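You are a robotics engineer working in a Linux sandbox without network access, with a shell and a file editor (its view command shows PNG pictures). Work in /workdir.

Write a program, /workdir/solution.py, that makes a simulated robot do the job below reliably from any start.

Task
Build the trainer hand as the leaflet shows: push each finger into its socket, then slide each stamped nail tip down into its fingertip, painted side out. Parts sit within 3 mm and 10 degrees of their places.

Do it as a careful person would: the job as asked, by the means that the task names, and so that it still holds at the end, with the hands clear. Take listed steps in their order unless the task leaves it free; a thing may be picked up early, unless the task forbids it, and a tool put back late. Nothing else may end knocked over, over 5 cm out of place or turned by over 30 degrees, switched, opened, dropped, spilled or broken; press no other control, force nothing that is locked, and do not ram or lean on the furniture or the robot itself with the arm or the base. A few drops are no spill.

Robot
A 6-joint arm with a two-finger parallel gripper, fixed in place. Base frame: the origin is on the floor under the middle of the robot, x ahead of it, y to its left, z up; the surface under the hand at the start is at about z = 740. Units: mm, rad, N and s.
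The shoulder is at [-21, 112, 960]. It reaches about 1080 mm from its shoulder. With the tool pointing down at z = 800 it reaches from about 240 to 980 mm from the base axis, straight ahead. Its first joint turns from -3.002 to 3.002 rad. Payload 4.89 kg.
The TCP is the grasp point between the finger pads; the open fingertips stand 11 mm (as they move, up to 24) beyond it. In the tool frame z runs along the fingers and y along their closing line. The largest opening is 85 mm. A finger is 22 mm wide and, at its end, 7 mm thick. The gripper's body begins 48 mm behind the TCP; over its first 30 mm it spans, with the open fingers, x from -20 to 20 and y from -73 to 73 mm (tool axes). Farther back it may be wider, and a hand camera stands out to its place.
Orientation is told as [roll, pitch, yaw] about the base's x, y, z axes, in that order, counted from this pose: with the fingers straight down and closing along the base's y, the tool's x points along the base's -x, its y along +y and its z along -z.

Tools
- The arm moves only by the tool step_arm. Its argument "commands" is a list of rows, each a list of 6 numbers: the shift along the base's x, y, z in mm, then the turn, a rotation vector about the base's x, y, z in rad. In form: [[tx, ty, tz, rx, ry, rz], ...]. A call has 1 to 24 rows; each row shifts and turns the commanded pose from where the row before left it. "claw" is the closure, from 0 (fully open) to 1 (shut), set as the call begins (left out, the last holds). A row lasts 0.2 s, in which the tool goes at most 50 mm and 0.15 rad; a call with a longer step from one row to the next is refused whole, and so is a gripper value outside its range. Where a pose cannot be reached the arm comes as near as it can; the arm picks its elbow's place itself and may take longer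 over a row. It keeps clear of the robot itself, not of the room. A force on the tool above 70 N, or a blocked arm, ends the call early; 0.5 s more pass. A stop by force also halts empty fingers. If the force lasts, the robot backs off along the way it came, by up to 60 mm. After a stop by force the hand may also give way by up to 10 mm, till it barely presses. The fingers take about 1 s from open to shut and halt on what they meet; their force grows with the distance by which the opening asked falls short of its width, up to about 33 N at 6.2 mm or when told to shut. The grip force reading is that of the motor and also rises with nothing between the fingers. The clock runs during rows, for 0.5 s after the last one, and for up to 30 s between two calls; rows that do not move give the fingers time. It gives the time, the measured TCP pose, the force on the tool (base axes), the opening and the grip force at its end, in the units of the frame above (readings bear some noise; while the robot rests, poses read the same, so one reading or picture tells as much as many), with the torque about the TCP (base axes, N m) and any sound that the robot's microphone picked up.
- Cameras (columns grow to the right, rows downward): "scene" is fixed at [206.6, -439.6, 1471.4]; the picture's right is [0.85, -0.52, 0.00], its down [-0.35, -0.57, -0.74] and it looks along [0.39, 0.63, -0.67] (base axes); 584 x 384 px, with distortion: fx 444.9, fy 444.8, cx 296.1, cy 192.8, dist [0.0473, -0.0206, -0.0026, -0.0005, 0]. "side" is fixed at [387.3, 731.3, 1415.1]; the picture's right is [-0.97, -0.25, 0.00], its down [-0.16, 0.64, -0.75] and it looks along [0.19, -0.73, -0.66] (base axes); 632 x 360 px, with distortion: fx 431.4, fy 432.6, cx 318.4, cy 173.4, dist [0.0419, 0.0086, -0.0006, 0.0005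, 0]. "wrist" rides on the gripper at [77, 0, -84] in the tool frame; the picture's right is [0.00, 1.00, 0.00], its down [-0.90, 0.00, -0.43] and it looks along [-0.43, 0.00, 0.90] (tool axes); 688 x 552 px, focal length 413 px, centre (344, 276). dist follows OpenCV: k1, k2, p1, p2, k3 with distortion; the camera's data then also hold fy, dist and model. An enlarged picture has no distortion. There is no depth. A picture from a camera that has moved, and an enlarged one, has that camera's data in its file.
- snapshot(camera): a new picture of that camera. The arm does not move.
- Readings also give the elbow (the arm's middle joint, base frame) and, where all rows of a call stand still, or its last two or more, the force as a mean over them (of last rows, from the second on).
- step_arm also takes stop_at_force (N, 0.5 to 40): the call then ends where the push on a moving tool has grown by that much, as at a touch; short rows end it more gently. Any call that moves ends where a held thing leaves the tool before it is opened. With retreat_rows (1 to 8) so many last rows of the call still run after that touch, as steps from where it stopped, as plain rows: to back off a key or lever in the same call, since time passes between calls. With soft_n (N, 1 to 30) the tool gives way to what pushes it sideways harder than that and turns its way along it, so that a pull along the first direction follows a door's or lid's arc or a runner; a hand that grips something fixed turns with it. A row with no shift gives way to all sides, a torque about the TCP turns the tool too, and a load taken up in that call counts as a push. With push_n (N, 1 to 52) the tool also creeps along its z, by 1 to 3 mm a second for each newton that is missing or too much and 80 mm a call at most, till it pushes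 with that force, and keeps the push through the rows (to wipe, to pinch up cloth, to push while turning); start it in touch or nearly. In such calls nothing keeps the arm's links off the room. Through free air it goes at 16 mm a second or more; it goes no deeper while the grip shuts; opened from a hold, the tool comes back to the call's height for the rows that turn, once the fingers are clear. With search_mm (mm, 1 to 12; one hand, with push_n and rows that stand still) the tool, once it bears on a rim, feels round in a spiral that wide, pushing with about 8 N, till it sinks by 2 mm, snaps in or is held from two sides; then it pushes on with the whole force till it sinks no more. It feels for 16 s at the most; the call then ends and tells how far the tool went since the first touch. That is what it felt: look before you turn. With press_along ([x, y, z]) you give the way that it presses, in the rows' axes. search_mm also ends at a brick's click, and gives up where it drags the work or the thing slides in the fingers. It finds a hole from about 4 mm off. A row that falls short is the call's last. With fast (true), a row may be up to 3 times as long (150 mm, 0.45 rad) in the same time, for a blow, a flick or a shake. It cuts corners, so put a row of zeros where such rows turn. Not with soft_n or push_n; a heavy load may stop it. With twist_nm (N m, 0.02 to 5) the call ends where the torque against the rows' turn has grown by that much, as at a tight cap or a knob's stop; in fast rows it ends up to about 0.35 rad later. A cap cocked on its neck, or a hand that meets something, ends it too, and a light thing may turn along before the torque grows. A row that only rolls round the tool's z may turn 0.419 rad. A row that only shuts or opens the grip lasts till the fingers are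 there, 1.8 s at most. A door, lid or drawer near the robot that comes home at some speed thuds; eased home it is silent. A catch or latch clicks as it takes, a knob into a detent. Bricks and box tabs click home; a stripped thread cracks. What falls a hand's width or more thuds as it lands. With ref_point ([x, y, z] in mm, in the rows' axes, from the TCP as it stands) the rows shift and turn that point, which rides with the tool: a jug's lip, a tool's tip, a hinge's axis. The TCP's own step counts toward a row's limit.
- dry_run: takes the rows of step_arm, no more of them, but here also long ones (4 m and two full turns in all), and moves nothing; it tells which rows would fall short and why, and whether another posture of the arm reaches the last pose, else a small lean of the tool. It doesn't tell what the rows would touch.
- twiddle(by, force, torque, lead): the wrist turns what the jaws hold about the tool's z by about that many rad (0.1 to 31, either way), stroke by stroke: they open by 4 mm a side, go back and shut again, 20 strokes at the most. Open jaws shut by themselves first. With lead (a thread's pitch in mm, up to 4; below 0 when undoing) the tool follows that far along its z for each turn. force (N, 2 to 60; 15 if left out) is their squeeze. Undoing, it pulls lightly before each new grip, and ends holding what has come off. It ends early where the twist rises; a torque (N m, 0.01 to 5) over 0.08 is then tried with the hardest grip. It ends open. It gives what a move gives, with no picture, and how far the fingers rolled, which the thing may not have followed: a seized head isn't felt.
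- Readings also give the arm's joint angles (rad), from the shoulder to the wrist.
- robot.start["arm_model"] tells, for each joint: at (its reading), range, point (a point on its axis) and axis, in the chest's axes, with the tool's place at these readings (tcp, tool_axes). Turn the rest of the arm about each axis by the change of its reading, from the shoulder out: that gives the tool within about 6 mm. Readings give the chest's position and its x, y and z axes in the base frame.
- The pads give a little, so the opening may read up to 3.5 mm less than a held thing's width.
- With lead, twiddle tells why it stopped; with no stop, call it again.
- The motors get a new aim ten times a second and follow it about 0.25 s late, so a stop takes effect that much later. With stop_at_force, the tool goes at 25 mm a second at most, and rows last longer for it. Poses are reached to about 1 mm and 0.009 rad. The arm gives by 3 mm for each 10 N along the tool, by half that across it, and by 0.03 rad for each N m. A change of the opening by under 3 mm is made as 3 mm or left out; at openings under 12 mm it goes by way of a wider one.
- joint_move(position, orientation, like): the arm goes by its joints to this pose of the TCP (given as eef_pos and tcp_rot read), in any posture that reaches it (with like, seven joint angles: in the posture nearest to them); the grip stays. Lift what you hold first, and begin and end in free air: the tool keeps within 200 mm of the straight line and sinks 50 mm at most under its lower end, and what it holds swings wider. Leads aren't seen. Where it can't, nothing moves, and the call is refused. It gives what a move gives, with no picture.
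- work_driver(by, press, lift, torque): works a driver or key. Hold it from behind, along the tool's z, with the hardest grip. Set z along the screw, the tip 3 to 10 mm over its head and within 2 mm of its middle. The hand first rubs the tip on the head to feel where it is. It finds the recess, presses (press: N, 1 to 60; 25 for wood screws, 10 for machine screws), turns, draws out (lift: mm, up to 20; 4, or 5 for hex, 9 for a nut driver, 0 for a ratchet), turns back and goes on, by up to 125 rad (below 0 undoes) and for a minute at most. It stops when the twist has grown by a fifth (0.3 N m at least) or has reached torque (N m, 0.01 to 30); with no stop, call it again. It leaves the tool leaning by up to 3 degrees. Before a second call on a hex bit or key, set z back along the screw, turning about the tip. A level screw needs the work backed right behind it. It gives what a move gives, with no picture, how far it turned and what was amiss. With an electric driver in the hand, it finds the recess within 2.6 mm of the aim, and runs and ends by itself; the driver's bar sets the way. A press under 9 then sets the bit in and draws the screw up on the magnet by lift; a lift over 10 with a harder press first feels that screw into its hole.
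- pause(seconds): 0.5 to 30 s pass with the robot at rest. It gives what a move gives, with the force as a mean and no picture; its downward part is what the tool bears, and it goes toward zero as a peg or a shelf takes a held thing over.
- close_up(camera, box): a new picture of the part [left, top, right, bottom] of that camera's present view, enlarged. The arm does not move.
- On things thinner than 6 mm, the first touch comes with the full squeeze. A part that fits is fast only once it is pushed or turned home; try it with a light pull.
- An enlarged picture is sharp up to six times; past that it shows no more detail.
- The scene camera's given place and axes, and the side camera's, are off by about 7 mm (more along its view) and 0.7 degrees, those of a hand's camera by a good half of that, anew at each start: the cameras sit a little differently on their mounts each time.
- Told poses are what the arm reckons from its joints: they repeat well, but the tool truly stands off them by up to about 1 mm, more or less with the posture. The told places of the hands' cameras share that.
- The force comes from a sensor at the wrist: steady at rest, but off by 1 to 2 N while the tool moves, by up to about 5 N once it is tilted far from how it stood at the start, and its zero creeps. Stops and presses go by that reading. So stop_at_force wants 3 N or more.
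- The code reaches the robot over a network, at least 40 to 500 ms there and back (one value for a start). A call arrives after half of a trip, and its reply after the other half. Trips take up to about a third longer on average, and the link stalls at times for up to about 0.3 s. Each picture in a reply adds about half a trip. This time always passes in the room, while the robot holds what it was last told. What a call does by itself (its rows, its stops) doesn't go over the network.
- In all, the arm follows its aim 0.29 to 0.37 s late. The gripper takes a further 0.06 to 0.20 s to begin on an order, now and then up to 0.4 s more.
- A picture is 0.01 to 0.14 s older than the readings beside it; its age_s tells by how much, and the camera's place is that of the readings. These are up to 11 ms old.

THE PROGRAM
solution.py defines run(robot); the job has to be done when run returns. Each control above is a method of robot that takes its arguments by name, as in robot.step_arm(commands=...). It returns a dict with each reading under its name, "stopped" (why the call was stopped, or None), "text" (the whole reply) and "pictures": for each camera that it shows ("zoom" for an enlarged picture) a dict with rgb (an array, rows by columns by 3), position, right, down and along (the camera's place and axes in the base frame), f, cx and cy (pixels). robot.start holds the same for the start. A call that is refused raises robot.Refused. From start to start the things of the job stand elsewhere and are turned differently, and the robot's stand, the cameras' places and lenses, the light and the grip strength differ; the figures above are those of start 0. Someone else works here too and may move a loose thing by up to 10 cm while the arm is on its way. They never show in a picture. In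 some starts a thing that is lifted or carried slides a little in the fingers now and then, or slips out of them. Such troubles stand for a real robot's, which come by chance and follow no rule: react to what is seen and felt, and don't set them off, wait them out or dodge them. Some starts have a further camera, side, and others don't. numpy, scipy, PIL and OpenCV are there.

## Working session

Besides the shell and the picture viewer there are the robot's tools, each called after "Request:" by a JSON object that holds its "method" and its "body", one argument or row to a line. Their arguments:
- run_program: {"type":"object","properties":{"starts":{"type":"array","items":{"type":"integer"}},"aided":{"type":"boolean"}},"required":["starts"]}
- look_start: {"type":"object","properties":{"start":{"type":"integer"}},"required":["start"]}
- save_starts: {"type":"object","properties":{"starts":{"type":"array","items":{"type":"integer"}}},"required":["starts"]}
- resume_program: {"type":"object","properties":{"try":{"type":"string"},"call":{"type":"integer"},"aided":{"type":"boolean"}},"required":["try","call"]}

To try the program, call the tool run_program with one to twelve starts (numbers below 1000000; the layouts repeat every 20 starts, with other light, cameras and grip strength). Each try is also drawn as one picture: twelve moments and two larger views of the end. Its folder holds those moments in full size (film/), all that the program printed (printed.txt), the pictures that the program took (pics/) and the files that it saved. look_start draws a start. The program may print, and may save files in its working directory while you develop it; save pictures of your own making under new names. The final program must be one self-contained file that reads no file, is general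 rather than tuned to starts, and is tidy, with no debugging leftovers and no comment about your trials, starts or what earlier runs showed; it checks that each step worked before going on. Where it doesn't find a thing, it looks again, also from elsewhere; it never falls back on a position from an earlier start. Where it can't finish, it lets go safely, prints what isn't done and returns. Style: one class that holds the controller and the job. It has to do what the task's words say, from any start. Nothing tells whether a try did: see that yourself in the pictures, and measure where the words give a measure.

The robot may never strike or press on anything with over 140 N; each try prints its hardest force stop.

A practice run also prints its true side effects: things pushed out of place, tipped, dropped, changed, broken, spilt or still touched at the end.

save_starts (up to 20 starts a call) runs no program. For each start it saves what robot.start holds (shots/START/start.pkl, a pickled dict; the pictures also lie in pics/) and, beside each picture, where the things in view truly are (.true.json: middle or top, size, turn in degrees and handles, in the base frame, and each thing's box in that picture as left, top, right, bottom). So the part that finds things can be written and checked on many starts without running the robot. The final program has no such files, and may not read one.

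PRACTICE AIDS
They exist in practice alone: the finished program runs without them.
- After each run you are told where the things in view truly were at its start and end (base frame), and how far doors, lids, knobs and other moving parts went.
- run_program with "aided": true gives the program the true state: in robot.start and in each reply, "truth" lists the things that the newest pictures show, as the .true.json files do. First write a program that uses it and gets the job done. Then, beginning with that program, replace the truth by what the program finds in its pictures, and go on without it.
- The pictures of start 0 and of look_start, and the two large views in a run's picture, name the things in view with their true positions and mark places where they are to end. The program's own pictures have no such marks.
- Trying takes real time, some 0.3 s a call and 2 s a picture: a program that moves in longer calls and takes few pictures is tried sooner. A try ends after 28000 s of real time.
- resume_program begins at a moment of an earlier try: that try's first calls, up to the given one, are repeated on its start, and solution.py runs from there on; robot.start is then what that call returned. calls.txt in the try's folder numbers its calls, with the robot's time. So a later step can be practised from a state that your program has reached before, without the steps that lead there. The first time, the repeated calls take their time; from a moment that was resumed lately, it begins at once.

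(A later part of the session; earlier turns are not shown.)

```bash
cd /workdir && wc -l src/*.py && cat src/b_job.py | sed -n 1,420p
```

```text
   545 src/a_geo.py
  1165 src/b_job.py
   110 src/z_dev.py
    24 src/z_drop.py
    24 src/z_exp.py
  1868 total


def skin(view):
    return (view.red > .07) & (view.yellow > -.15) & (view.light > 22)


def odd_colour(view, surfaces, unseen):
    """The pixels whose colour is unlike that of the surface there: one of these, topmost first, or the table."""
    colour = np.clip(np.dstack([view.red, view.yellow, view.light / 500]) * 100 + 128, 0, 255).astype(np.uint8)
    size = min(201, int(36 * view.focal / (view.pose[2, 3] - surfaces[0][1][2, 3])) | 1)
    odd, rest = ~unseen & (view.light > 12), ~unseen
    for mask in [covered(view, [surface]) for surface in surfaces] + [rest]:
        own, rest = rest & mask, rest & ~mask
        if own.any():
            filled = np.where(own[..., None], colour, np.median(colour[own], axis=0).astype(np.uint8))
            change = colour - cv2.medianBlur(filled, size).astype(float)
            shaded = change[..., 2] < -1.5
            alike = np.where(shaded, norm(change[..., :2], axis=2) < 25, norm(change, axis=2) < 7)
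            odd &= ~(alike & (cv2.dilate(own.astype(np.uint8), None, iterations=2) > 0))
    return odd


def skin_at(view, shape, place):
    """Whether skin shows where an upright finger at this pose would have it."""
    body = covered(view, [(model([box((-5, -4), (-5, 5), (shape.top - 35, shape.top - 18))]), place)])
    return body.any() and skin(view)[body].mean() > .7


def paint_at(view, place):
    """The nail tip whose paint shows where a tip at this pose would have it, or None."""
    face = covered(view, [(model([box((-1.5, -1), (-3.5, 3.5), (26, 33))]), place)])
    face &= ~covered(view, view.hand, 1)
    if face.sum() < 12:
        return None
    red, yellow = np.median(view.red[face]), np.percentile(view.yellow[face], 70)
    if red > .2 and np.median(view.yellow[face]) < -.6:
        return SWIRL
    if red < -.17:
        return PENGUIN
    return SNOWFLAKE if -.36 < yellow < -.1 else None


def front_at(view, place):
    """The nail tip whose painted side shows at this pose, or None. The plain back may look white, too."""
    paint, face = paint_at(view, place), covered(view, [(model([box((-.1, .1), (-4, 4), (13, 30))]), place)])
    plain = not face.any() or np.ptp(np.percentile(view.yellow[face], (3, 97))) < .25
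    return None if paint is SNOWFLAKE and plain else paint


def leans(part):
    """Whether a lying part is a nail tip with one end up on something."""
    return part.shape.nail and abs(part.pose[2, 2]) > .15


def on_edge(part):
    """Whether a lying part is a nail tip that rests on one of its sides."""
    return part.shape.nail and abs(part.pose[2, 1]) > .6


GOOD = .42      # the least match of a model that is really there


def refit(view, shape, guesses, spread, reaches, others, least=GOOD, **options):
    """The pose of a thing that should be where one of the guesses has it. Looks farther round if it is not."""
    for scale, bar in ((1, least), (3, GOOD + .1)):
        found = best(fit_pose([view], shape, guess, np.multiply(spread, scale),
                              sorted({scale * reaches[0], *reaches}, reverse=True), others, **options)
                     for guess in guesses)
        if found.match > bar:
            return found.pose
    raise RuntimeError(f'the {shape.name} is no longer where it was')


def fits_askew(views, shape, seat, depth, others):
    """The fits of a part that is caught in the mouth of its hole, for each way that it may lean."""
    sunk, reaches = (3, (5, 2, 1)) if shape.nail else (7, (12, 4, 1.5))
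    return [fit_pose(views, shape, seat @ shift(z=depth) @ turn('XY', *lean) @ shift(z=-sunk),
                     (1, 1.5, 2, .08, .08, .1), reaches, others) for lean in product(range(-36, 37, 12), repeat=2)]


def shows(view, shape, place):
    """Whether the colours are those of such a part at this pose."""
    return front_at(view, place) if shape.nail else skin_at(view, shape, place)


def fit_in_hole(views, shape, seat, depth, others):
    """Fits a part that is home at this seat, stands proud of it, or is caught askew. A nail tip may lean aside."""
    play = (.5, .8, 1.5, .03, .03, .05) if shape.nail else (.4, .6, 1, 0, 0, .03)
    found = best(fit_pose(views, shape, shift(z=depth * share) @ seat, play, (4, 1.5, .8), others)
                 for share in (0, -.12, .3, .6))
    if found.match > GOOD + .2 * shape.nail:
        return found
    rivals = [fit for fit in fits_askew(views, shape, seat, depth, others) if shows(views[0], shape, fit.pose)]
    rivals += [fit_pose(views, shape, seat @ shift(z=7) @ turn('x', lean) @ shift(z=-7), play, (3, 1.5, .8), others)
               for lean in (-12, -6, 6, 12) if shape.nail]
    return best([found] + [fit for fit in rivals if fit.match > GOOD + .1])


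# ---------------------------------------------------------------- the robot and its job

TABLE_HEIGHT = 740                      # roughly; the board's height is measured
FOCAL, PICTURE = 413, np.array([688, 552])
YAW_LIMIT, ARM_SKEW = 160, 12           # degrees; the wrist lies to the left of the arm's plane
OPENINGS, CLAWS = (0, 8.2, 17.2, 24.1, 38.3, 59.1, 77.2, 85.1), (1, .9, .8, .72, .55, .3, .1, 0)
REACH = 795                             # from the shoulder to the forearm's end
WORK_AREA = (340, 450)                  # how far from the board's middle parts are looked for
LOOKOUTS = [(-50, -120), (-50, 180), (-260, -120), (-260, 180), (90, -150), (90, 150), (-100, 360), (-100, -330)]
FENCE = model([box((410, 900), (-900, 900), (0, 900)), box((-900, 900), (-900, -580), (0, 900))])
PROUD = 2.8                             # how far a part may seem to stand above its seat
GAP = 11                                # how much wider than a part the jaws open
REST, DOWN = [0] * 6, (0, 0, -1)
TRIES = 8


class HandBuilder:
    """Drives the arm and builds the hand. A step that fails raises RuntimeError and is tried anew."""

    def __init__(self, robot):
        self.robot = robot
        self.shoulder = np.add(robot.start['chest position'], robot.start['arm_model']['point'][0])
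        self.correction = np.eye(4)     # the wrist camera's true pose in its told one
        self.calibrated = False
        self.bias, self.pictures = np.zeros(3), 0   # the camera's told place less the arm's reading
        self.tint = np.zeros(2)         # the table's redness and yellowness
        self.board = self.palm = None
        self.furniture = []             # (model, pose) of table and leaflet
        self.loose = []                 # parts that are yet to be fitted
        self.seated = {}                # (place, is a nail tip) -> (model, pose on the palm)
        self.held = None                # a part, with its pose in the tool frame as `grip`
        self.setbacks = Counter()       # by step
        self.barred = []                # poses that the tool did not get to
        self.note(robot.start)

    # ------------------------------------------------------------ moving

    def note(self, reply):
        self.reply, self.opening = reply, reply['opening']
        self.tool = pose(Rotation.from_euler('xyz', reply['tcp_rot']).as_matrix(), reply['eef_pos'] + self.bias) @ HOME

    def step(self, rows, **options):
        """Runs rows of step_arm and tells why they were stopped, if so."""
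        for first in range(0, len(rows), 24):
            self.note(self.robot.step_arm(commands=np.array(rows[first:first + 24], float).tolist(), **options))
            if self.reply['stopped']:
                break
        stopped, part = self.reply['stopped'], self.held
        if part and (self.opening < max(part.width / 2, part.width - 2.5) or 'left the tool' in str(stopped)):
            self.held = None
            raise RuntimeError(f'the {part.shape.name} slipped out of the jaws')
        return stopped

    @staticmethod
    def path(poses, stride=45, swing=8):
        """Poses at short steps through the given ones. The yaw never goes by way of 180 degrees."""
        result = [poses[0]]
        for ends in zip(poses, poses[1:]):
            start, end = (np.r_[p[:3, 3], Rotation.from_matrix((p @ HOME)[:3, :3]).as_euler('ZYX', degrees=True)]
                          for p in ends)
            count = int(np.ceil(max(norm((end - start)[:3]) / stride, norm((end - start)[3:]) / swing)))
            result += [shift(*at[:3]) @ turn('ZYX', *at[3:]) @ HOME for at in np.linspace(start, end, count + 1)[1:]]
        return result

    def within_reach(self, tool):
        """The pose, drawn towards the robot as far as the arm's length asks."""
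        plane, _, joint = wrist_joints(tool, self.shoulder)
        out, _, up = apply(inv(plane), joint)
        return shift(*plane[:3, 0] * min(0, np.sqrt(max(0, REACH ** 2 - up ** 2)) - out)) @ tool

    def rows(self, targets, stride=45, swing=8):
        poses = [self.tool, *map(self.within_reach, self.path([self.tool, *targets], stride, swing)[1:])]
        rows = []
        for a, b in zip(poses, poses[1:]):
            row = np.r_[b[:3, 3] - a[:3, 3], untwist(b @ inv(a))[3:]]
            count = 1 + int(max(norm(row[:3]) / stride, np.degrees(norm(row[3:])) / swing) / 1.06)
            rows += [row / count] * count
        return rows

    def move(self, *targets, opening=None):
        """Goes straight through the poses and comes to rest."""
        options = {} if opening is None else {'claw': float(np.interp(opening, OPENINGS, CLAWS))}
        stopped = self.step(self.rows(targets) + [REST] * 2, **options)
        miss = untwist(inv(targets[-1]) @ self.tool)
        if norm(miss[:3]) > 5 or norm(miss[3:]) > .05:
            self.barred.append(targets[-1])
            raise RuntimeError(f'the arm did not get there ({stopped})')

    def ease(self, target):
        """Goes slowly to the pose, and back again if it meets something."""
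        start = self.tool
        if self.step(self.rows([target], 20) + [REST] * 2, stop_at_force=9):
            self.barred.append(target)
            self.move(start)
            raise RuntimeError('something is in the way')

    def set_jaws(self, opening):
        self.step([REST], claw=float(np.interp(opening, OPENINGS, CLAWS)))
        self.step([REST])

    def feel(self, way, strides, force):
        """Advances along `way` by these steps until the force rises. Tells whether it did."""
        return bool(self.step([np.r_[np.multiply(way, stride), 0, 0, 0] for stride in strides], stop_at_force=force))

    def things(self, without=None):
        """All that is known to stand about, as (model, pose) pairs."""
        things = self.furniture + [(part.shape, part.pose) for part in self.loose if part is not without]
        if self.board is not None:
            things.append((BOARD, self.board))
        return things + self.hand()

    def hand(self):
        return [] if self.palm is None else [(PALM, self.palm), *carried(self.palm, self.seated.values())]

    def load(self):
        return [(self.held.shape, self.held.grip)] if self.held else []

    def room(self, tool, opening, things, load=()):
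        """The gap that the gripper would have at this pose. The arm has to keep 8 mm more."""
        fence = [] if self.board is None else [(FENCE, self.board)]
        return min(clearance(carried(tool, [*gripper(round(opening)), (CAMERA, np.eye(4)), *load]), things),
                   clearance(arm(tool, self.shoulder), things + fence, 33) - 8)

    def shafts(self, tool, opening):
        """The poses back along a slanted tool's axis from which it can rise clear of all that overhangs it."""
        things, load = self.things(), self.load()
        for back in range(0, 130, 15):
            foot = tool @ shift(z=-back)
            if back and self.room(foot, opening, things, load) < 1.5:
                return
            if tool[2, 2] < -.99 or all(self.room(self.within_reach(shift(z=rise) @ foot), opening, things, load) > 4
                                        for rise in range(15, 200, 12)):
                yield foot

    def open_above(self, tool, opening):
        return next(self.shafts(tool, opening), None) is not None

    def back_out(self):
        foot = next(self.shafts(self.tool, self.opening), self.tool)
        if not np.allclose(foot, self.tool):
            self.move(foot)

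    def route(self, target, opening):
        """The poses above the tool and the target between which the way is clear while the jaws take this opening."""
        things, openings = self.things(), set(np.linspace(self.opening, opening, 3))
        for lift in range(0, 400, 15):
            height = max(self.tool[2, 3], target[2, 3]) + lift
            above = [shift(z=height - end[2, 3]) @ end for end in (self.tool, target)]
            across = [self.within_reach(at) for at in self.path(above, 30, 15)]
            if all(self.room(at, width, things, self.load()) > 14 for at, width in product(across, openings)):
                return above
        raise RuntimeError('there is no clear way')

    def travel(self, target, opening=None, gently=True):
        """Goes up, across and down to the target, clear of everything. The jaws take the new opening on the way."""
        self.back_out()
        width = self.opening if opening is None else opening
        foot = next(self.shafts(target, width), target)
        up, above = self.route(foot, width)
        if abs(width - self.opening) > 3 and self.room(self.tool, width, self.things()) < 10:
            self.move(self.within_reach(up))
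        if gently and above[2, 3] > foot[2, 3] + 5:
            self.move(up, self.within_reach(above), opening=opening)
            self.ease(foot)
        else:
            self.move(up, above, foot, opening=opening)
        if not np.allclose(foot, target):
            self.ease(target)

    def reachable(self, *targets):
        """Whether the arm can take these poses, and was not held up near one like them before."""
        misses = [untwist(inv(barred) @ target) for barred, target in product(self.barred, targets)]
        if (any(norm(miss[:3]) < 150 and norm(miss[3:]) < .2 for miss in misses)
                or not all(np.allclose(self.within_reach(target), target) for target in targets)):
            return False
        above = shift(z=max(0, targets[0][2, 3] + 150 - self.tool[2, 3])) @ self.tool
        rows = self.rows([above, shift(z=150) @ targets[0], *targets], 1000, 45)
        try:
            return 'row' not in str(self.robot.dry_run(commands=np.array(rows).tolist()).get('would fall short'))
        except self.robot.Refused:
            return False

    # ------------------------------------------------------------ seeing

    def picture(self, points=None, margin=0):
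        """A wrist picture, enlarged about the points if there are any."""
        if points is None:
            picture = self.robot.snapshot(camera='wrist')['pictures']['wrist']
        else:
            seen = apply(inv(self.tool @ MOUNT @ self.correction), np.reshape(points, (-1, 3)))
            pixels = seen[:, :2] / seen[:, 2:] * FOCAL + PICTURE / 2
            size = np.ptp(pixels, axis=0) + 2 * margin * FOCAL / seen[:, 2].min()
            half = PICTURE / 2 * np.clip((size / PICTURE).max(), 1 / 6, 1)
            middle = np.clip((pixels.min(0) + pixels.max(0)) / 2, half, PICTURE - half)
            picture = self.robot.close_up(camera='wrist', box=[*(middle - half).tolist(), *(middle + half).tolist()])
            picture = picture['pictures']['zoom']
        view = make_view(picture, self.correction, self.opening, self.tint)
        self.pictures += 1
        self.bias = self.bias + (view.tool[:3, 3] - self.tool[:3, 3]) / self.pictures
        self.tool = view.tool
        return view

    def look(self, target, back, up, half=None, yaw=0, aside=0):
        """Looks down at the target from so far back, up and to the left of it; from higher if that is safer."""
        things, yaw = self.things(), np.clip(wrap(yaw), -YAW_LIMIT, YAW_LIMIT)
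        for rise in range(0, 400, 25):
            eye = shift(*target) @ turn('z', yaw) @ shift(-back, aside, up + rise)
            tool = self.within_reach(eye @ HOME @ shift(*-MOUNT[:3, 3]))
            if self.room(tool, 85, things, self.load()) > 18:
                break
        self.travel(tool, None if self.held else 85, gently=False)
        if half is None:
            return self.picture()
        return self.picture(apply(shift(*target) @ turn('z', yaw), [(0, -half, 0), (0, half, 0)]))

    def board_yaw(self):
        return heading(self.board[:, 0])

    def board_in(self, view, height):
        """The largest blue patch as a level pose, and whether that is the whole board."""
        clear = ~covered(view, view.hand, 6)
        patches = blobs(clear & (view.yellow < np.median(view.yellow[clear]) - .3) & (view.light > 25))
        if not patches or len(patches[0]) < 2000:
            return None, False
        pixels = np.vstack([patch for patch in patches if len(patch) > len(patches[0]) / 6])
        guess, width, length = rectangle(on_plane(view, pixels, height))
        if abs(length - 2 * BOARD_HALF[1]) > 90 or abs(width - 2 * BOARD_HALF[0]) > 40:
            return guess, False
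        if not self.calibrated:
            height = view.pose[2, 3] - (view.pose[2, 3] - height) * 2 * BOARD_HALF[1] / length
            guess = rectangle(on_plane(view, pixels, height))[0]
        found = fit_pose([view], BOARD, guess, (3, 3, 0 if self.calibrated else 4, 0, 0, .01), (12, 5, 3))
        return found.pose, found.match > GOOD

    def find_board(self):
        """Finds the blue board and returns a picture of all of it."""
        spots = [] if self.board is None else [self.board[:2, 3]]
        height = self.board[2, 3] if self.calibrated else TABLE_HEIGHT + BOARD_THICKNESS
        self.back_out()
        self.move(self.within_reach(shift(z=max(0, height + 380 - self.tool[2, 3])) @ self.tool))
        for spot in spots + [(620, 50), (620, 300), (620, -150), (800, 0), (450, 0)]:
            for _ in range(3):
                view = self.look((*spot, height), 100, 490)
                if not self.calibrated:
                    self.aim_by_pads(view)
                board, whole = self.board_in(view, height)
                if board is None:
                    break
                if whole and norm(board[:2, 3] - spot) < 40:
                    self.board = board
                    return view
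                spot = board[:2, 3]
        raise RuntimeError('the board is not to be seen')

    def find_furniture(self, view):
        """Takes the table's tint, and finds the leaflet that leans behind the board."""
        table = self.board @ shift(z=-BOARD_THICKNESS)
        strip = covered(view, [(model([box((-160, -95), (-300, 300), (-1, 0))]), table)])
        tint = np.array([np.median(view.red[strip]), np.median(view.yellow[strip])])
        self.tint, view.red, view.yellow = self.tint + tint, view.red - tint[0], view.yellow - tint[1]
        self.furniture = [(model([box((-900, 900), (-1200, 1200), (-60, 0))]), table)]
        behind = covered(view, [(model([box((92, 290), (-450, 450), (-1, 0))]), table)]) & ~covered(view, view.hand, 3)
        patches = [patch for patch in blobs(behind & (view.yellow < -.1), 5) if len(patch) > 450]
        if patches:
            foot = on_plane(view, cv2.convexHull(np.vstack(patches).astype(np.int32)), table[2, 3])
            up = table[:3, :3] @ (135, 0, 265)
            self.furniture.append((model([solid(np.vstack([foot, foot + up, foot + up * (2, 2, 0)]))]), np.eye(4)))

    def find_palm(self, view):
        """Finds the palm by its black base, in a picture from high above."""
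        height = self.board[2, 3]
        clear = ~covered(view, view.hand + self.furniture[1:], 5)
        dark = clear & (view.light < .5 * np.median(view.light)) & (abs(view.red) < .12) & (view.yellow > -.5)
        for patch in blobs(dark)[:3]:
            mask = np.zeros(dark.shape, np.uint8)
            mask[patch[:, 1], patch[:, 0]] = 1
            outline = on_plane(view, np.argwhere(mask > cv2.erode(mask, None))[:, ::-1], height + 12)
            base = shift(z=height) @ base_along(outline)
            guesses = [base @ turn('z', yaw) @ shift(y=-5) for yaw in (0, 180)]
            if self.seated:
                guesses = [max(guesses, key=lambda guess: guess[:, 0] @ self.palm[:, 0])]
            found = best(fit_pose([view], PALM, guess, (4, 4, 0 if self.calibrated else 2, 0, 0, .04), (12, 5, 2.5),
                                  riders=self.seated.values()) for guess in guesses)
            if found.match > GOOD - .1:
                self.palm = found.pose
                return
        raise RuntimeError('the palm is not to be seen')

    def aim_by_pads(self, view):
        """Finds roughly how the camera sits on its mount, from where the pads show."""
        def fit(offset):
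            guess, jaws = inv(MOUNT) @ shift(z=offset) @ MOUNT, jaw_poses(view.opening)
            found = fit_edges([(view, JAW, [])] * 2,
                              lambda values: [inv(MOUNT @ guess @ twist(values)) @ jaw for jaw in jaws],
                              [3.5] * 3 + [.005] * 3, (11, 4, 1.5, .8))
            found.pose = guess @ twist(found.values)
            return found

        self.correction = best(fit(offset) for offset in range(-15, 16, 3)).pose
        view.pose = view.told @ self.correction

    def aim_camera(self, pad_views, palm_views):
        """Finds just how the camera sits on its mount, from the pads and from the palm seen from several sides."""
        jaws = [(view, jaw) for view in pad_views for jaw in jaw_poses(view.opening)]
        items = [(view, JAW, []) for view, _ in jaws] + [(view, PALM, carried(inv(view.pose), view.hand))
                                                         for view in palm_views]

        def palm(values):
            return self.palm @ twist([*values[6:9], 0, 0, values[9]])

        def placing(values):
            correction = self.correction @ twist(values[:6])
            return ([inv(MOUNT @ correction) @ jaw for _, jaw in jaws]
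                    + [inv(view.told @ correction) @ palm(values) for view in palm_views])

        for reaches in [(6, 3, 1.5), (2, 1, .5, .5)]:
            found = fit_edges(items, placing, [1] * 3 + [.005] * 3 + [1, 1, 1, .01], reaches)
            self.palm, self.correction = palm(found.values), self.correction @ twist(found.values[:6])
        for view in [*pad_views, *palm_views]:
            view.pose = view.told @ self.correction
        if found.match < GOOD + .15:
            raise RuntimeError('the wrist camera cannot be calibrated')
```

```bash
cd /workdir && sed -n 420,800p src/b_job.py
```

```text
            raise RuntimeError('the wrist camera cannot be calibrated')

    def look_at_hand(self):
        return self.look(apply(self.palm, (0, 12, 115)), 130, 250, 105, heading(self.palm[:, 0]))

    def calibrate(self, overview):
        """Looks at the palm from three sides, to calibrate the camera and to measure the board's height."""
        top, yaw = apply(self.palm, (0, 10, 60)), self.board_yaw()
        views = [self.look(top, 45, 240, 105, yaw + side) for side in (-90, 90)] + [self.look_at_hand()]
        self.palm = fit_pose(views, PALM, self.palm, (3, 3, 3, 0, 0, .02), (12, 5, 3)).pose
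        self.set_jaws(20)
        pads = self.picture(apply(self.tool, list(product((-11, 11), (-17, 17), (-14, 23)))), 3)
        self.aim_camera([overview, pads], views)
        self.board = fit_pose([overview, *views], BOARD, self.board, (2, 2, 2, 0, 0, .004), (8, 3, 1), self.hand()).pose
        self.calibrated = True
        return views[-1]

    def measure_palm(self):
        view = self.look_at_hand()
        self.palm = refit(view, PALM, [self.palm], (2, 2, .3, 0, 0, .02), (8, 3, 1.5, .8),
                          carried(view.tool, self.load()), riders=self.seated.values())
        return view

    def outer_side(self, place):
        """The sense in which to turn the tool so that its camera is on the side away from the taller fingers."""
        return -1 if apply(inv(self.palm), place[:3, 3])[1] > 25 else 1

    def part_in_hole(self, view, shape, seat, depth, others):
        """Fits a part in its hole. A nail tip that does not seem to be home is looked at from the side as well."""
        found = fit_in_hole([view], shape, seat, depth, others)
        if shape.nail and found.match > GOOD and found.pose[2, 3] > seat[2, 3] + PROUD:
            yaw = self.board_yaw() + 60 * self.outer_side(seat)
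            side = self.look(apply(seat, (0, 0, depth + 10)), 130, 190, 35, yaw)
            found = fit_in_hole([view, side], shape, seat, depth, others)
        return found

    def check_hand(self, view):
        """Notes which parts sit in their places. One that stands proud counts as loose."""
        for place, shape in JOB:
            known = self.seated.pop((place, shape.nail), None)
            if shape.nail and (place, False) not in self.seated:
                continue
            seat = self.palm @ known[1] if known else self.seat_of(place, shape)
            found = self.part_in_hole(view, shape, seat, shape.depth, self.hand() + carried(view.tool, self.load()))
            right = paint_at(view, found.pose) is shape if shape.nail else skin_at(view, shape, found.pose)
            if right and found.match > GOOD:
                if found.pose[2, 3] < self.seat_of(place, shape)[2, 3] + PROUD:
                    self.seated[place, shape.nail] = shape, inv(self.palm) @ seat
                else:
                    self.loose.append(Record(shape=shape, pose=found.pose, upright=True))

    def missing(self, kinds):
        """Those of these kinds of which a part is neither fitted nor found."""
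        found = [part.shape for part in self.loose] + [shape for shape, _ in (*self.seated.values(), *self.load())]
        lacking = Counter(shape.name for _, shape in JOB) - Counter(shape.name for shape in found)
        return [kind for kind in kinds if lacking[kind.name]]

    def standing_finger(self, views, hole, shapes, askew=False):
        """The finger that stands in this hole of the rack, or is caught askew in it, with its pose; or None."""
        foot, others = self.board @ shift(*hole[:2]), self.things()
        if askew:
            foot = best(fit for shape in shapes for fit in fits_askew(views, shape, foot, hole[2], others)).pose
        if not skin_at(views[0], THUMB, foot):
            return None

        def fit(shape, guess, spread, reaches):
            return fit_pose(views, shape, guess, (*[spread] * 3, *[askew * spread / 40] * 2, spread / 5), reaches, others)

        shape = best(fit(shape, foot @ turn('z', yaw), .8, (3, 1.2))
                     for shape in shapes for yaw in (-30, 30, 90, 180)).shape
        found = best(fit(shape, foot @ turn('z', yaw), .8, (3, 1.2)) for yaw in range(0, 360, 24))
        found = fit(shape, found.pose, .45, (1.5, .8))
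        return Record(shape=shape, pose=found.pose, upright=True) if found.match > GOOD else None

    def survey_fingers(self):
        middle, yaw = apply(self.board, (-20, 200, 55)), self.board_yaw()
        views = [self.look(middle, 150, 250, 125, yaw), self.look(middle, 30, 260, 125, yaw)]
        free = list(HOLES)
        for askew, hole in product((False, True), HOLES):
            kinds = self.missing(FINGERS)
            part = kinds and hole in free and self.standing_finger(views, hole, kinds, askew)
            if part:
                self.loose.append(part)
                free.remove(hole)

    def look_at_nails(self):
        return self.look(apply(self.board, (-22, -195, 20)), 215, 245, 110, self.board_yaw())

    def standing_nail(self, view, slot, likely):
        """The nail tip that stands in this slot of the rack, or None. One that shows its back is the likely one."""
        seat = self.board @ shift(*slot[:2])
        found = self.part_in_hole(view, SWIRL, seat, slot[2], self.things())
        paint = front_at(view, found.pose)
        if likely and not paint:
            seat = seat @ turn('z', 180)
            found = self.part_in_hole(view, likely, seat, slot[2], self.things())
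        if found.match < (GOOD - .15 if paint else GOOD - .05) or not (paint or likely):
            return None
        home = found.pose[2, 3] < seat[2, 3] + PROUD and abs(found.pose[:, 2] @ seat[:, 1]) < .08
        return Record(shape=paint or likely, pose=seat if home else found.pose, upright=True)

    def survey_nails(self):
        view = self.look_at_nails()
        parts = [self.standing_nail(view, slot, None) for slot in SLOTS]
        self.loose += filter(None, parts)
        for slot in [slot for slot, part in zip(SLOTS, parts) if not part]:
            self.loose += filter(None, [self.standing_nail(view, slot, kind) for kind in self.missing(NAILS)[:1]])

    def surfaces(self):
        """What a part may lie on besides the table, topmost first: the palm's base, the racks and the board."""
        return [(model(PALM.solids[:1]), self.palm)] + [(model([body]), self.board) for body in BOARD.solids[::-1]]

    def support_under(self, point):
        """The height of the level surface at this spot."""
        for shape, place in self.surfaces():
            top = shape.solids[0].corners[:, 2].max()
            if (shape.solids[0].planes @ (*apply(inv(place), point)[:2], top - 1, 1)).max() < 0:
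                return place[2, 3] + top
        return self.board[2, 3] - BOARD_THICKNESS

    def floors_about(self, point, radius):
        return {self.support_under(point + (x, y, 0)) for x, y in polygon(radius, 8)}

    def stray_patches(self, view, nail, others):
        """The level poses of the patches that may be a lying nail tip, or finger, the likeliest first."""
        unseen = covered(view, standing_out(others, self.board[2, 3] + 20) + view.hand, 2)
        mask = odd_colour(view, self.surfaces(), unseen) if nail else skin(view) & ~unseen
        least, usual, most = ((2.2, 16), (13, 34), (26, 48)) if nail else ((9, 15), (21, 55), (45, 115))
        height = self.board[2, 3] + (0 if nail else 8)
        patches = [rectangle(on_plane(view, pixels, height)) for pixels in blobs(mask, 5, 30)]
        patches.sort(key=lambda patch: norm(np.log(np.add(patch[1:], 1) / usual)))
        return [place for place, *sides in patches
                if np.less(least, sides).all() and np.less(sides, most).all()
                and (abs((inv(self.board) @ place)[:2, 3]) < WORK_AREA).all()]

    def lying_part(self, near, shapes, others):
        """Looks closely at a part of one of these shapes that lies near a point. Returns it, or None."""
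        nail, yaw = shapes[0].nail, self.board_yaw()
        behind = apply(inv(self.board), near)[0] > 0
        views = [self.look(near, -10 if behind else 25, 230, 60 if nail else 85, yaw)]
        patches = [patch for patch in self.stray_patches(views[0], nail, others) if norm(patch[:3, 3] - near) < 45]
        if not patches:
            return None
        axis = patches[0] @ turn('z', 90)
        middle = axis[:3, 3]
        aside = 90 * np.sign(apply(inv(self.palm), middle)[1])
        views.append(self.look(middle, -10 if behind else 80, 220, 45 if nail else 70, yaw, aside))
        floors = self.floors_about(middle, 14 if nail else 30)
        stances = [(floor, 0) for floor in floors]
        if len(floors) > 1:
            stances += [((min(floors) + max(floors)) / 2, slope) for slope in (-30, -17, 17, 30)]

        def fit(shape, guess, spread, reaches):
            return fit_pose(views, shape, guess, spread, reaches, others, (0, 0, shape.top / 2))

        def search(rolls, play=0):
            fits = []
            for shape, (floor, slope), way, roll in product(shapes[:1] if nail else shapes, stances, (0, 180), rolls):
                height = floor + norm(turn('z', roll)[0, :2] * shape.half)
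                guess = shift(z=height - middle[2]) @ axis @ turn('ZYZ', way, 90 + slope, roll) @ shift(z=-shape.waist)
                fits.append(fit(shape, guess, (2.5, 2.5, 4, .09, .09, play), (12, 4, 1.5, .8)))
            return [fit for fit in fits if clearance([(fit.shape, shift(z=2.5) @ fit.pose)], others, 0) > -1.5]

        fits = search([0] if nail else (0, 90, 180, 270))
        if nail and all(fit.support < 30 for fit in fits):
            fits += search((-90, -60, 60, 90), .12)
        if not fits:
            return None
        found = best(fits)
        if nail and not on_edge(found):
            paint = front_at(views[0], found.pose)
            if paint:
                found.shape = paint
            else:
                found.pose = found.pose @ shift(NAIL_THICKNESS * .6) @ turn('z', 180)
        found = fit(found.shape, found.pose, (1, 1, 1, .03, .03, 0 if nail else .1), (3, 1.5, .8))
        if found.match > GOOD + (.15 if on_edge(found) else .05) and any(found.shape is shape for shape in shapes):
            hover = np.clip(clearance([(found.shape, found.pose)], others), -4, 4)
            return Record(shape=found.shape, pose=shift(z=-hover) @ found.pose, upright=False)
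        return None

    def search_views(self, overview):
        """Pictures of the table from one place after another, and at last enlarged ones along the board."""
        yield overview
        for spot in LOOKOUTS:
            yield self.look(apply(self.board, (*spot, 0)), 0, 400, yaw=self.board_yaw())
        for y in (-130, -250, 0, 130, 250):
            yield self.look(apply(self.board, (-10, y, 0)), 10, 330, 90, self.board_yaw())

    def survey_strays(self, overview):
        """Searches the table for the parts that are not in their racks."""
        examined, views = [], self.search_views(overview)
        while self.missing(FINGERS + NAILS) and (view := next(views, None)):
            for kinds in (FINGERS, NAILS):
                for patch in self.stray_patches(view, kinds is NAILS, self.things())[:3]:
                    if self.missing(kinds) and all(norm(patch[:3, 3] - spot) > 6 for spot in examined):
                        examined.append(patch[:3, 3])
                        part = self.lying_part(patch[:3, 3], self.missing(kinds), self.things())
                        self.loose += [part] if part else []

    def survey_hand(self):
        """Finds the board and the palm afresh, and returns the overview. Loose parts go with the board."""
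        before = self.board
        overview = self.find_board()
        self.find_furniture(overview)
        for part in self.loose:
            part.pose = self.board @ inv(before) @ part.pose
        self.find_palm(overview)
        self.check_hand(self.measure_palm() if self.calibrated else self.calibrate(overview))
        return overview

    def survey_parts(self, overview):
        """Finds the parts that are not fitted yet."""
        if self.missing(NAILS):
            self.survey_nails()
        if self.missing(FINGERS):
            self.survey_fingers()
        self.survey_strays(overview)

    # ------------------------------------------------------------ taking and placing

    def grasp(self, part, tool, width):
        """Moves the open jaws in along their length, shuts them on the part and checks its width.

        A nail tip that is taken by its rim would shoot out of the full squeeze, and gets a light one.
        """
        way, by_rim = tool[:3, 2], part.shape.nail and not part.upright
        self.move(shift(*way * -((tool[:3, 3] - self.tool[:3, 3]) @ way)) @ tool)
        distance = (tool[:3, 3] - self.tool[:3, 3]) @ way
        count = int(np.ceil(distance / 4))
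        strides = [(distance - 6) / count] * count + [.6] * 10 if by_rim else [distance / count] * count
        if self.feel(way, strides, 3.5 if by_rim else 5) and (tool[:3, 3] - self.tool[:3, 3]) @ way > 3.5:
            self.move(shift(*way * -distance) @ self.tool)
            raise RuntimeError(f'the jaws met something on their way to the {part.shape.name}')
        self.set_jaws(width - 3.5 if by_rim else 0)
        self.loose = [other for other in self.loose if other is not part]
        if abs(self.opening - width) > (2 if by_rim else min(4, .45 * width)):
            self.set_jaws(min(85, max(self.opening, width) + 10))
            self.move(shift(*way * -distance) @ self.tool)
            raise RuntimeError(f'the jaws missed the {part.shape.name}')
        actual, part.grip = inv(self.tool) @ part.pose, inv(tool) @ part.pose
        part.grip[[0, 2], 3] = actual[[0, 2], 3]
        part.width, part.down, part.setbacks, self.held = self.opening, -tool[2, :3], 0, part

    def check_grip(self, view):
        """Measures how the part sits between the pads, where it may have sunk or turned."""
        part, pads = self.held, shift(z=fingertip(self.opening) - 8)
        item, eye = [(view, part.shape, carried(inv(view.pose), view.hand))], inv(view.pose) @ view.tool

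        def fit(sunk, angle, spread, reaches):
            def grip(values):
                return shift(*sunk * part.down) @ pads @ twist(values) @ turn('y', angle) @ inv(pads) @ part.grip

            found = fit_edges(item, lambda values: [eye @ grip(values)], spread, reaches)
            found.grip, found.worth = grip(found.values), found.match - abs(sunk) / 500 - abs(angle) / 300
            return found

        found = fit(0, 0, (.5, .1, .5, .003, .01, .01), (2, 1, .6))
        slid = max((fit(sunk, angle, (1, .1, 1.5, .003, .04, .01), (6, 2.5, 1, .6))
                    for sunk, angle in product(range(0, 16, 3), range(-40, 41, 8))), key=lambda fit: fit.worth)
        found = slid if slid.worth > found.match + .1 else found
        if found.match < GOOD - .05:
            raise RuntimeError(f'the {part.shape.name} does not sit in the jaws as it should')
        part.grip = found.grip

    def off_seat(self, seat):
        return (self.tool @ self.held.grip)[:3, 3] - seat[:3, 3]

    def enter(self, seat, depth, least=5):
        """Lowers the held part into a hole of this depth. Tells whether it went in by `least` or more."""
        part = self.held
        home = seat @ inv(part.grip)
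        if self.room(shift(z=4) @ home, self.opening + GAP, self.things()) < -1:
            return False
        self.ease(shift(z=depth + 11) @ home)
        for count, height in enumerate((7, 4, 2), 1):
            error = self.off_seat(seat)
            self.step([np.r_[-error[:2] / count, depth + height - error[2], 0, 0, 0], REST])
        misses = [1.8] if not part.shape.nail else [.7] if part.upright else [.8, 1.6, 2.4, 3.2]
        for aside in [(0, 0), *[(side * miss, 0) for miss in misses for side in (1, -1)], (0, 2.2), (0, -2.2)]:
            if any(aside):
                self.step([np.r_[seat[:3, :3] @ (*aside, depth + 2) - self.off_seat(seat), 0, 0, 0], REST])
            self.feel(DOWN, [1] * 6 + [2] * 5 + [.7] * 9, least + 1)
            if self.off_seat(seat)[2] < depth - least:
                return True
            self.step([[0, 0, depth + 3 - self.off_seat(seat)[2], 0, 0, 0]])
        return False

    def push_home(self, seat):
        for force in (8, 12):
            self.feel(DOWN, [.6] * int(min(24, max(0, self.off_seat(seat)[2]) / .6 + 12)), force)
            if self.off_seat(seat)[2] < 1:
                break

    def release(self, gap=GAP):
        """Opens the jaws a little, draws them off the part, and returns it."""
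        part, self.held = self.held, None
        part.pose = self.tool @ part.grip
        self.set_jaws(min(85, self.opening + gap))
        self.move(self.tool @ shift(z=-part.shape.held_length - 15))
        return part

    def within_limit(self, *tools):
        """Whether the last joint, which makes up for the turn of the first, stays off its ends."""
        for tool in tools:
            bearing, yaw = heading(apply(tool, (0, 0, -WRIST)) - self.shoulder), wrap(heading(tool[:, 1]) - 90)
            if abs(bearing - ARM_SKEW - yaw) > YAW_LIMIT or abs(yaw) > 172:
                return False
        return True

    def grasp_from_above(self, shape, place, seat, things):
        """The best grasp of an upright part: the tool's pose in the part's frame, its room both where the
        part is and at its seat, and its worth. The camera is best on the outer side, where no taller
        finger hides the seat.
        """
        width = 2 * shape.half[0]
        outer = 90 * self.outer_side(seat)
        choices = []
        for side, offset in product((outer, -outer), (0, 2, 4, -2, -4)):
            tool = shift(z=shape.top - shape.held_length + fingertip(width)) @ turn('z', side) @ HOME @ shift(offset)
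            room = min(self.room(at @ tool, width + GAP, things) if self.within_limit(at @ tool) else -10
                       for at in (place, seat))
            choices.append(Record(tool=tool, room=room, worth=min(room, 3.5) - (side != outer) - abs(offset) / 10))
        return max(choices, key=lambda choice: choice.worth)

    def take_upright(self, part, seat):
        shape = part.shape
        grasp = self.grasp_from_above(shape, part.pose, seat, self.things(part))
        if grasp.room < 1:
            raise RuntimeError(f'there is no room to take the {shape.name}')
        self.travel(part.pose @ shift(z=shape.held_length + 12) @ grasp.tool, 2 * shape.half[0] + GAP)
        view = self.picture(apply(part.pose, [(0, 0, shape.top), (0, 0, shape.top - 45)]), 14)
        spread, tilts = ((.5, .7, .3, 0, .03, .02), (0, -7, 7)) if shape.nail else ((.8, .8, .3, 0, 0, .06), [0])
        found = refit(view, shape, [part.pose @ turn('y', tilt) @ shift(-tilt / 10) for tilt in tilts], spread,
                      (3, 1.2, .6), self.things(part), GOOD - .15 * shape.nail, pivot=(0, 0, 6))
        change, waist = inv(part.pose) @ found, np.array([0, 0, shape.waist])
        part.pose = part.pose @ shift(*apply(change, waist) - waist) @ turn('z', heading(change[:, 0]))
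        self.grasp(part, part.pose @ grasp.tool, 2 * shape.half[0])
        self.move(self.tool @ shift(z=-shape.depth - 20))

    def plan_rack(self, part, grip, width):
        """The best free hole for a part that is held so, and the part's pose in it; or None."""
        shape, things = part.shape, self.things(part)
        seat = self.seat_of(*next(step for step in self.undone() + JOB if step[1] is shape))
        choices = []
        for hole, yaw in product(SLOTS if shape.nail else HOLES, range(0, 360, 180 if shape.nail else 30)):
            place = self.board @ shift(*hole[:2]) @ turn('z', yaw)
            tool, taken = place @ inv(grip), [other.pose[:3, 3] for other in self.loose if other is not part]
            if (all(norm(foot - place[:3, 3]) > 10 for foot in taken) and self.within_limit(tool)
                    and clearance([(shape, shift(z=hole[2] + 1) @ place)], things) > 0):
                room = self.room(shift(z=4) @ tool, width + GAP, things)
                if room > 1:
                    worth = self.grasp_from_above(shape, place, seat, things).worth + 2 * tool[:, 2] @ self.board[:, 0]
                    choices.append(Record(hole=hole, pose=place, worth=worth + min(room, 2) + room / 100))
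        return next((spot for spot in sorted(choices, key=lambda spot: -spot.worth)
                     if self.open_above(shift(z=spot.hole[2] + 30) @ spot.pose @ inv(grip), width)), None)

    def rack(self, spot):
        """Stands the held part in a hole of its rack and lets go of it. Tells whether it went in."""
        part = self.held
        self.travel(shift(z=spot.hole[2] + 30) @ spot.pose @ inv(part.grip))
        view = self.picture([apply(self.board, spot.hole), apply(self.tool @ part.grip, (0, 0, part.shape.top))], 30)
        self.check_grip(view)
        others = [thing for thing in self.things() if thing[0] is not BOARD] + carried(self.tool, self.load())
        board = refit(view, BOARD, [self.board], (.7, .7, .3, 0, 0, 0), (3, 1.2), others)
        seat = board @ inv(self.board) @ spot.pose
        if not self.enter(seat, spot.hole[2], 3 if part.shape.nail else 5):
            return False
        if not part.shape.nail:
            self.push_home(seat)
        self.release()
        return True

    # ------------------------------------------------------------ standing a lying part up

    @staticmethod
    def axis_of(part):
        """A level frame at the middle of a lying part's body, with x towards its tip."""
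        return shift(*apply(part.pose, (0, 0, part.shape.waist))) @ turn('z', heading(part.pose[:, 2]))

    def lying_grasp(self, part, along, yaw, pitch, aside=0):
```

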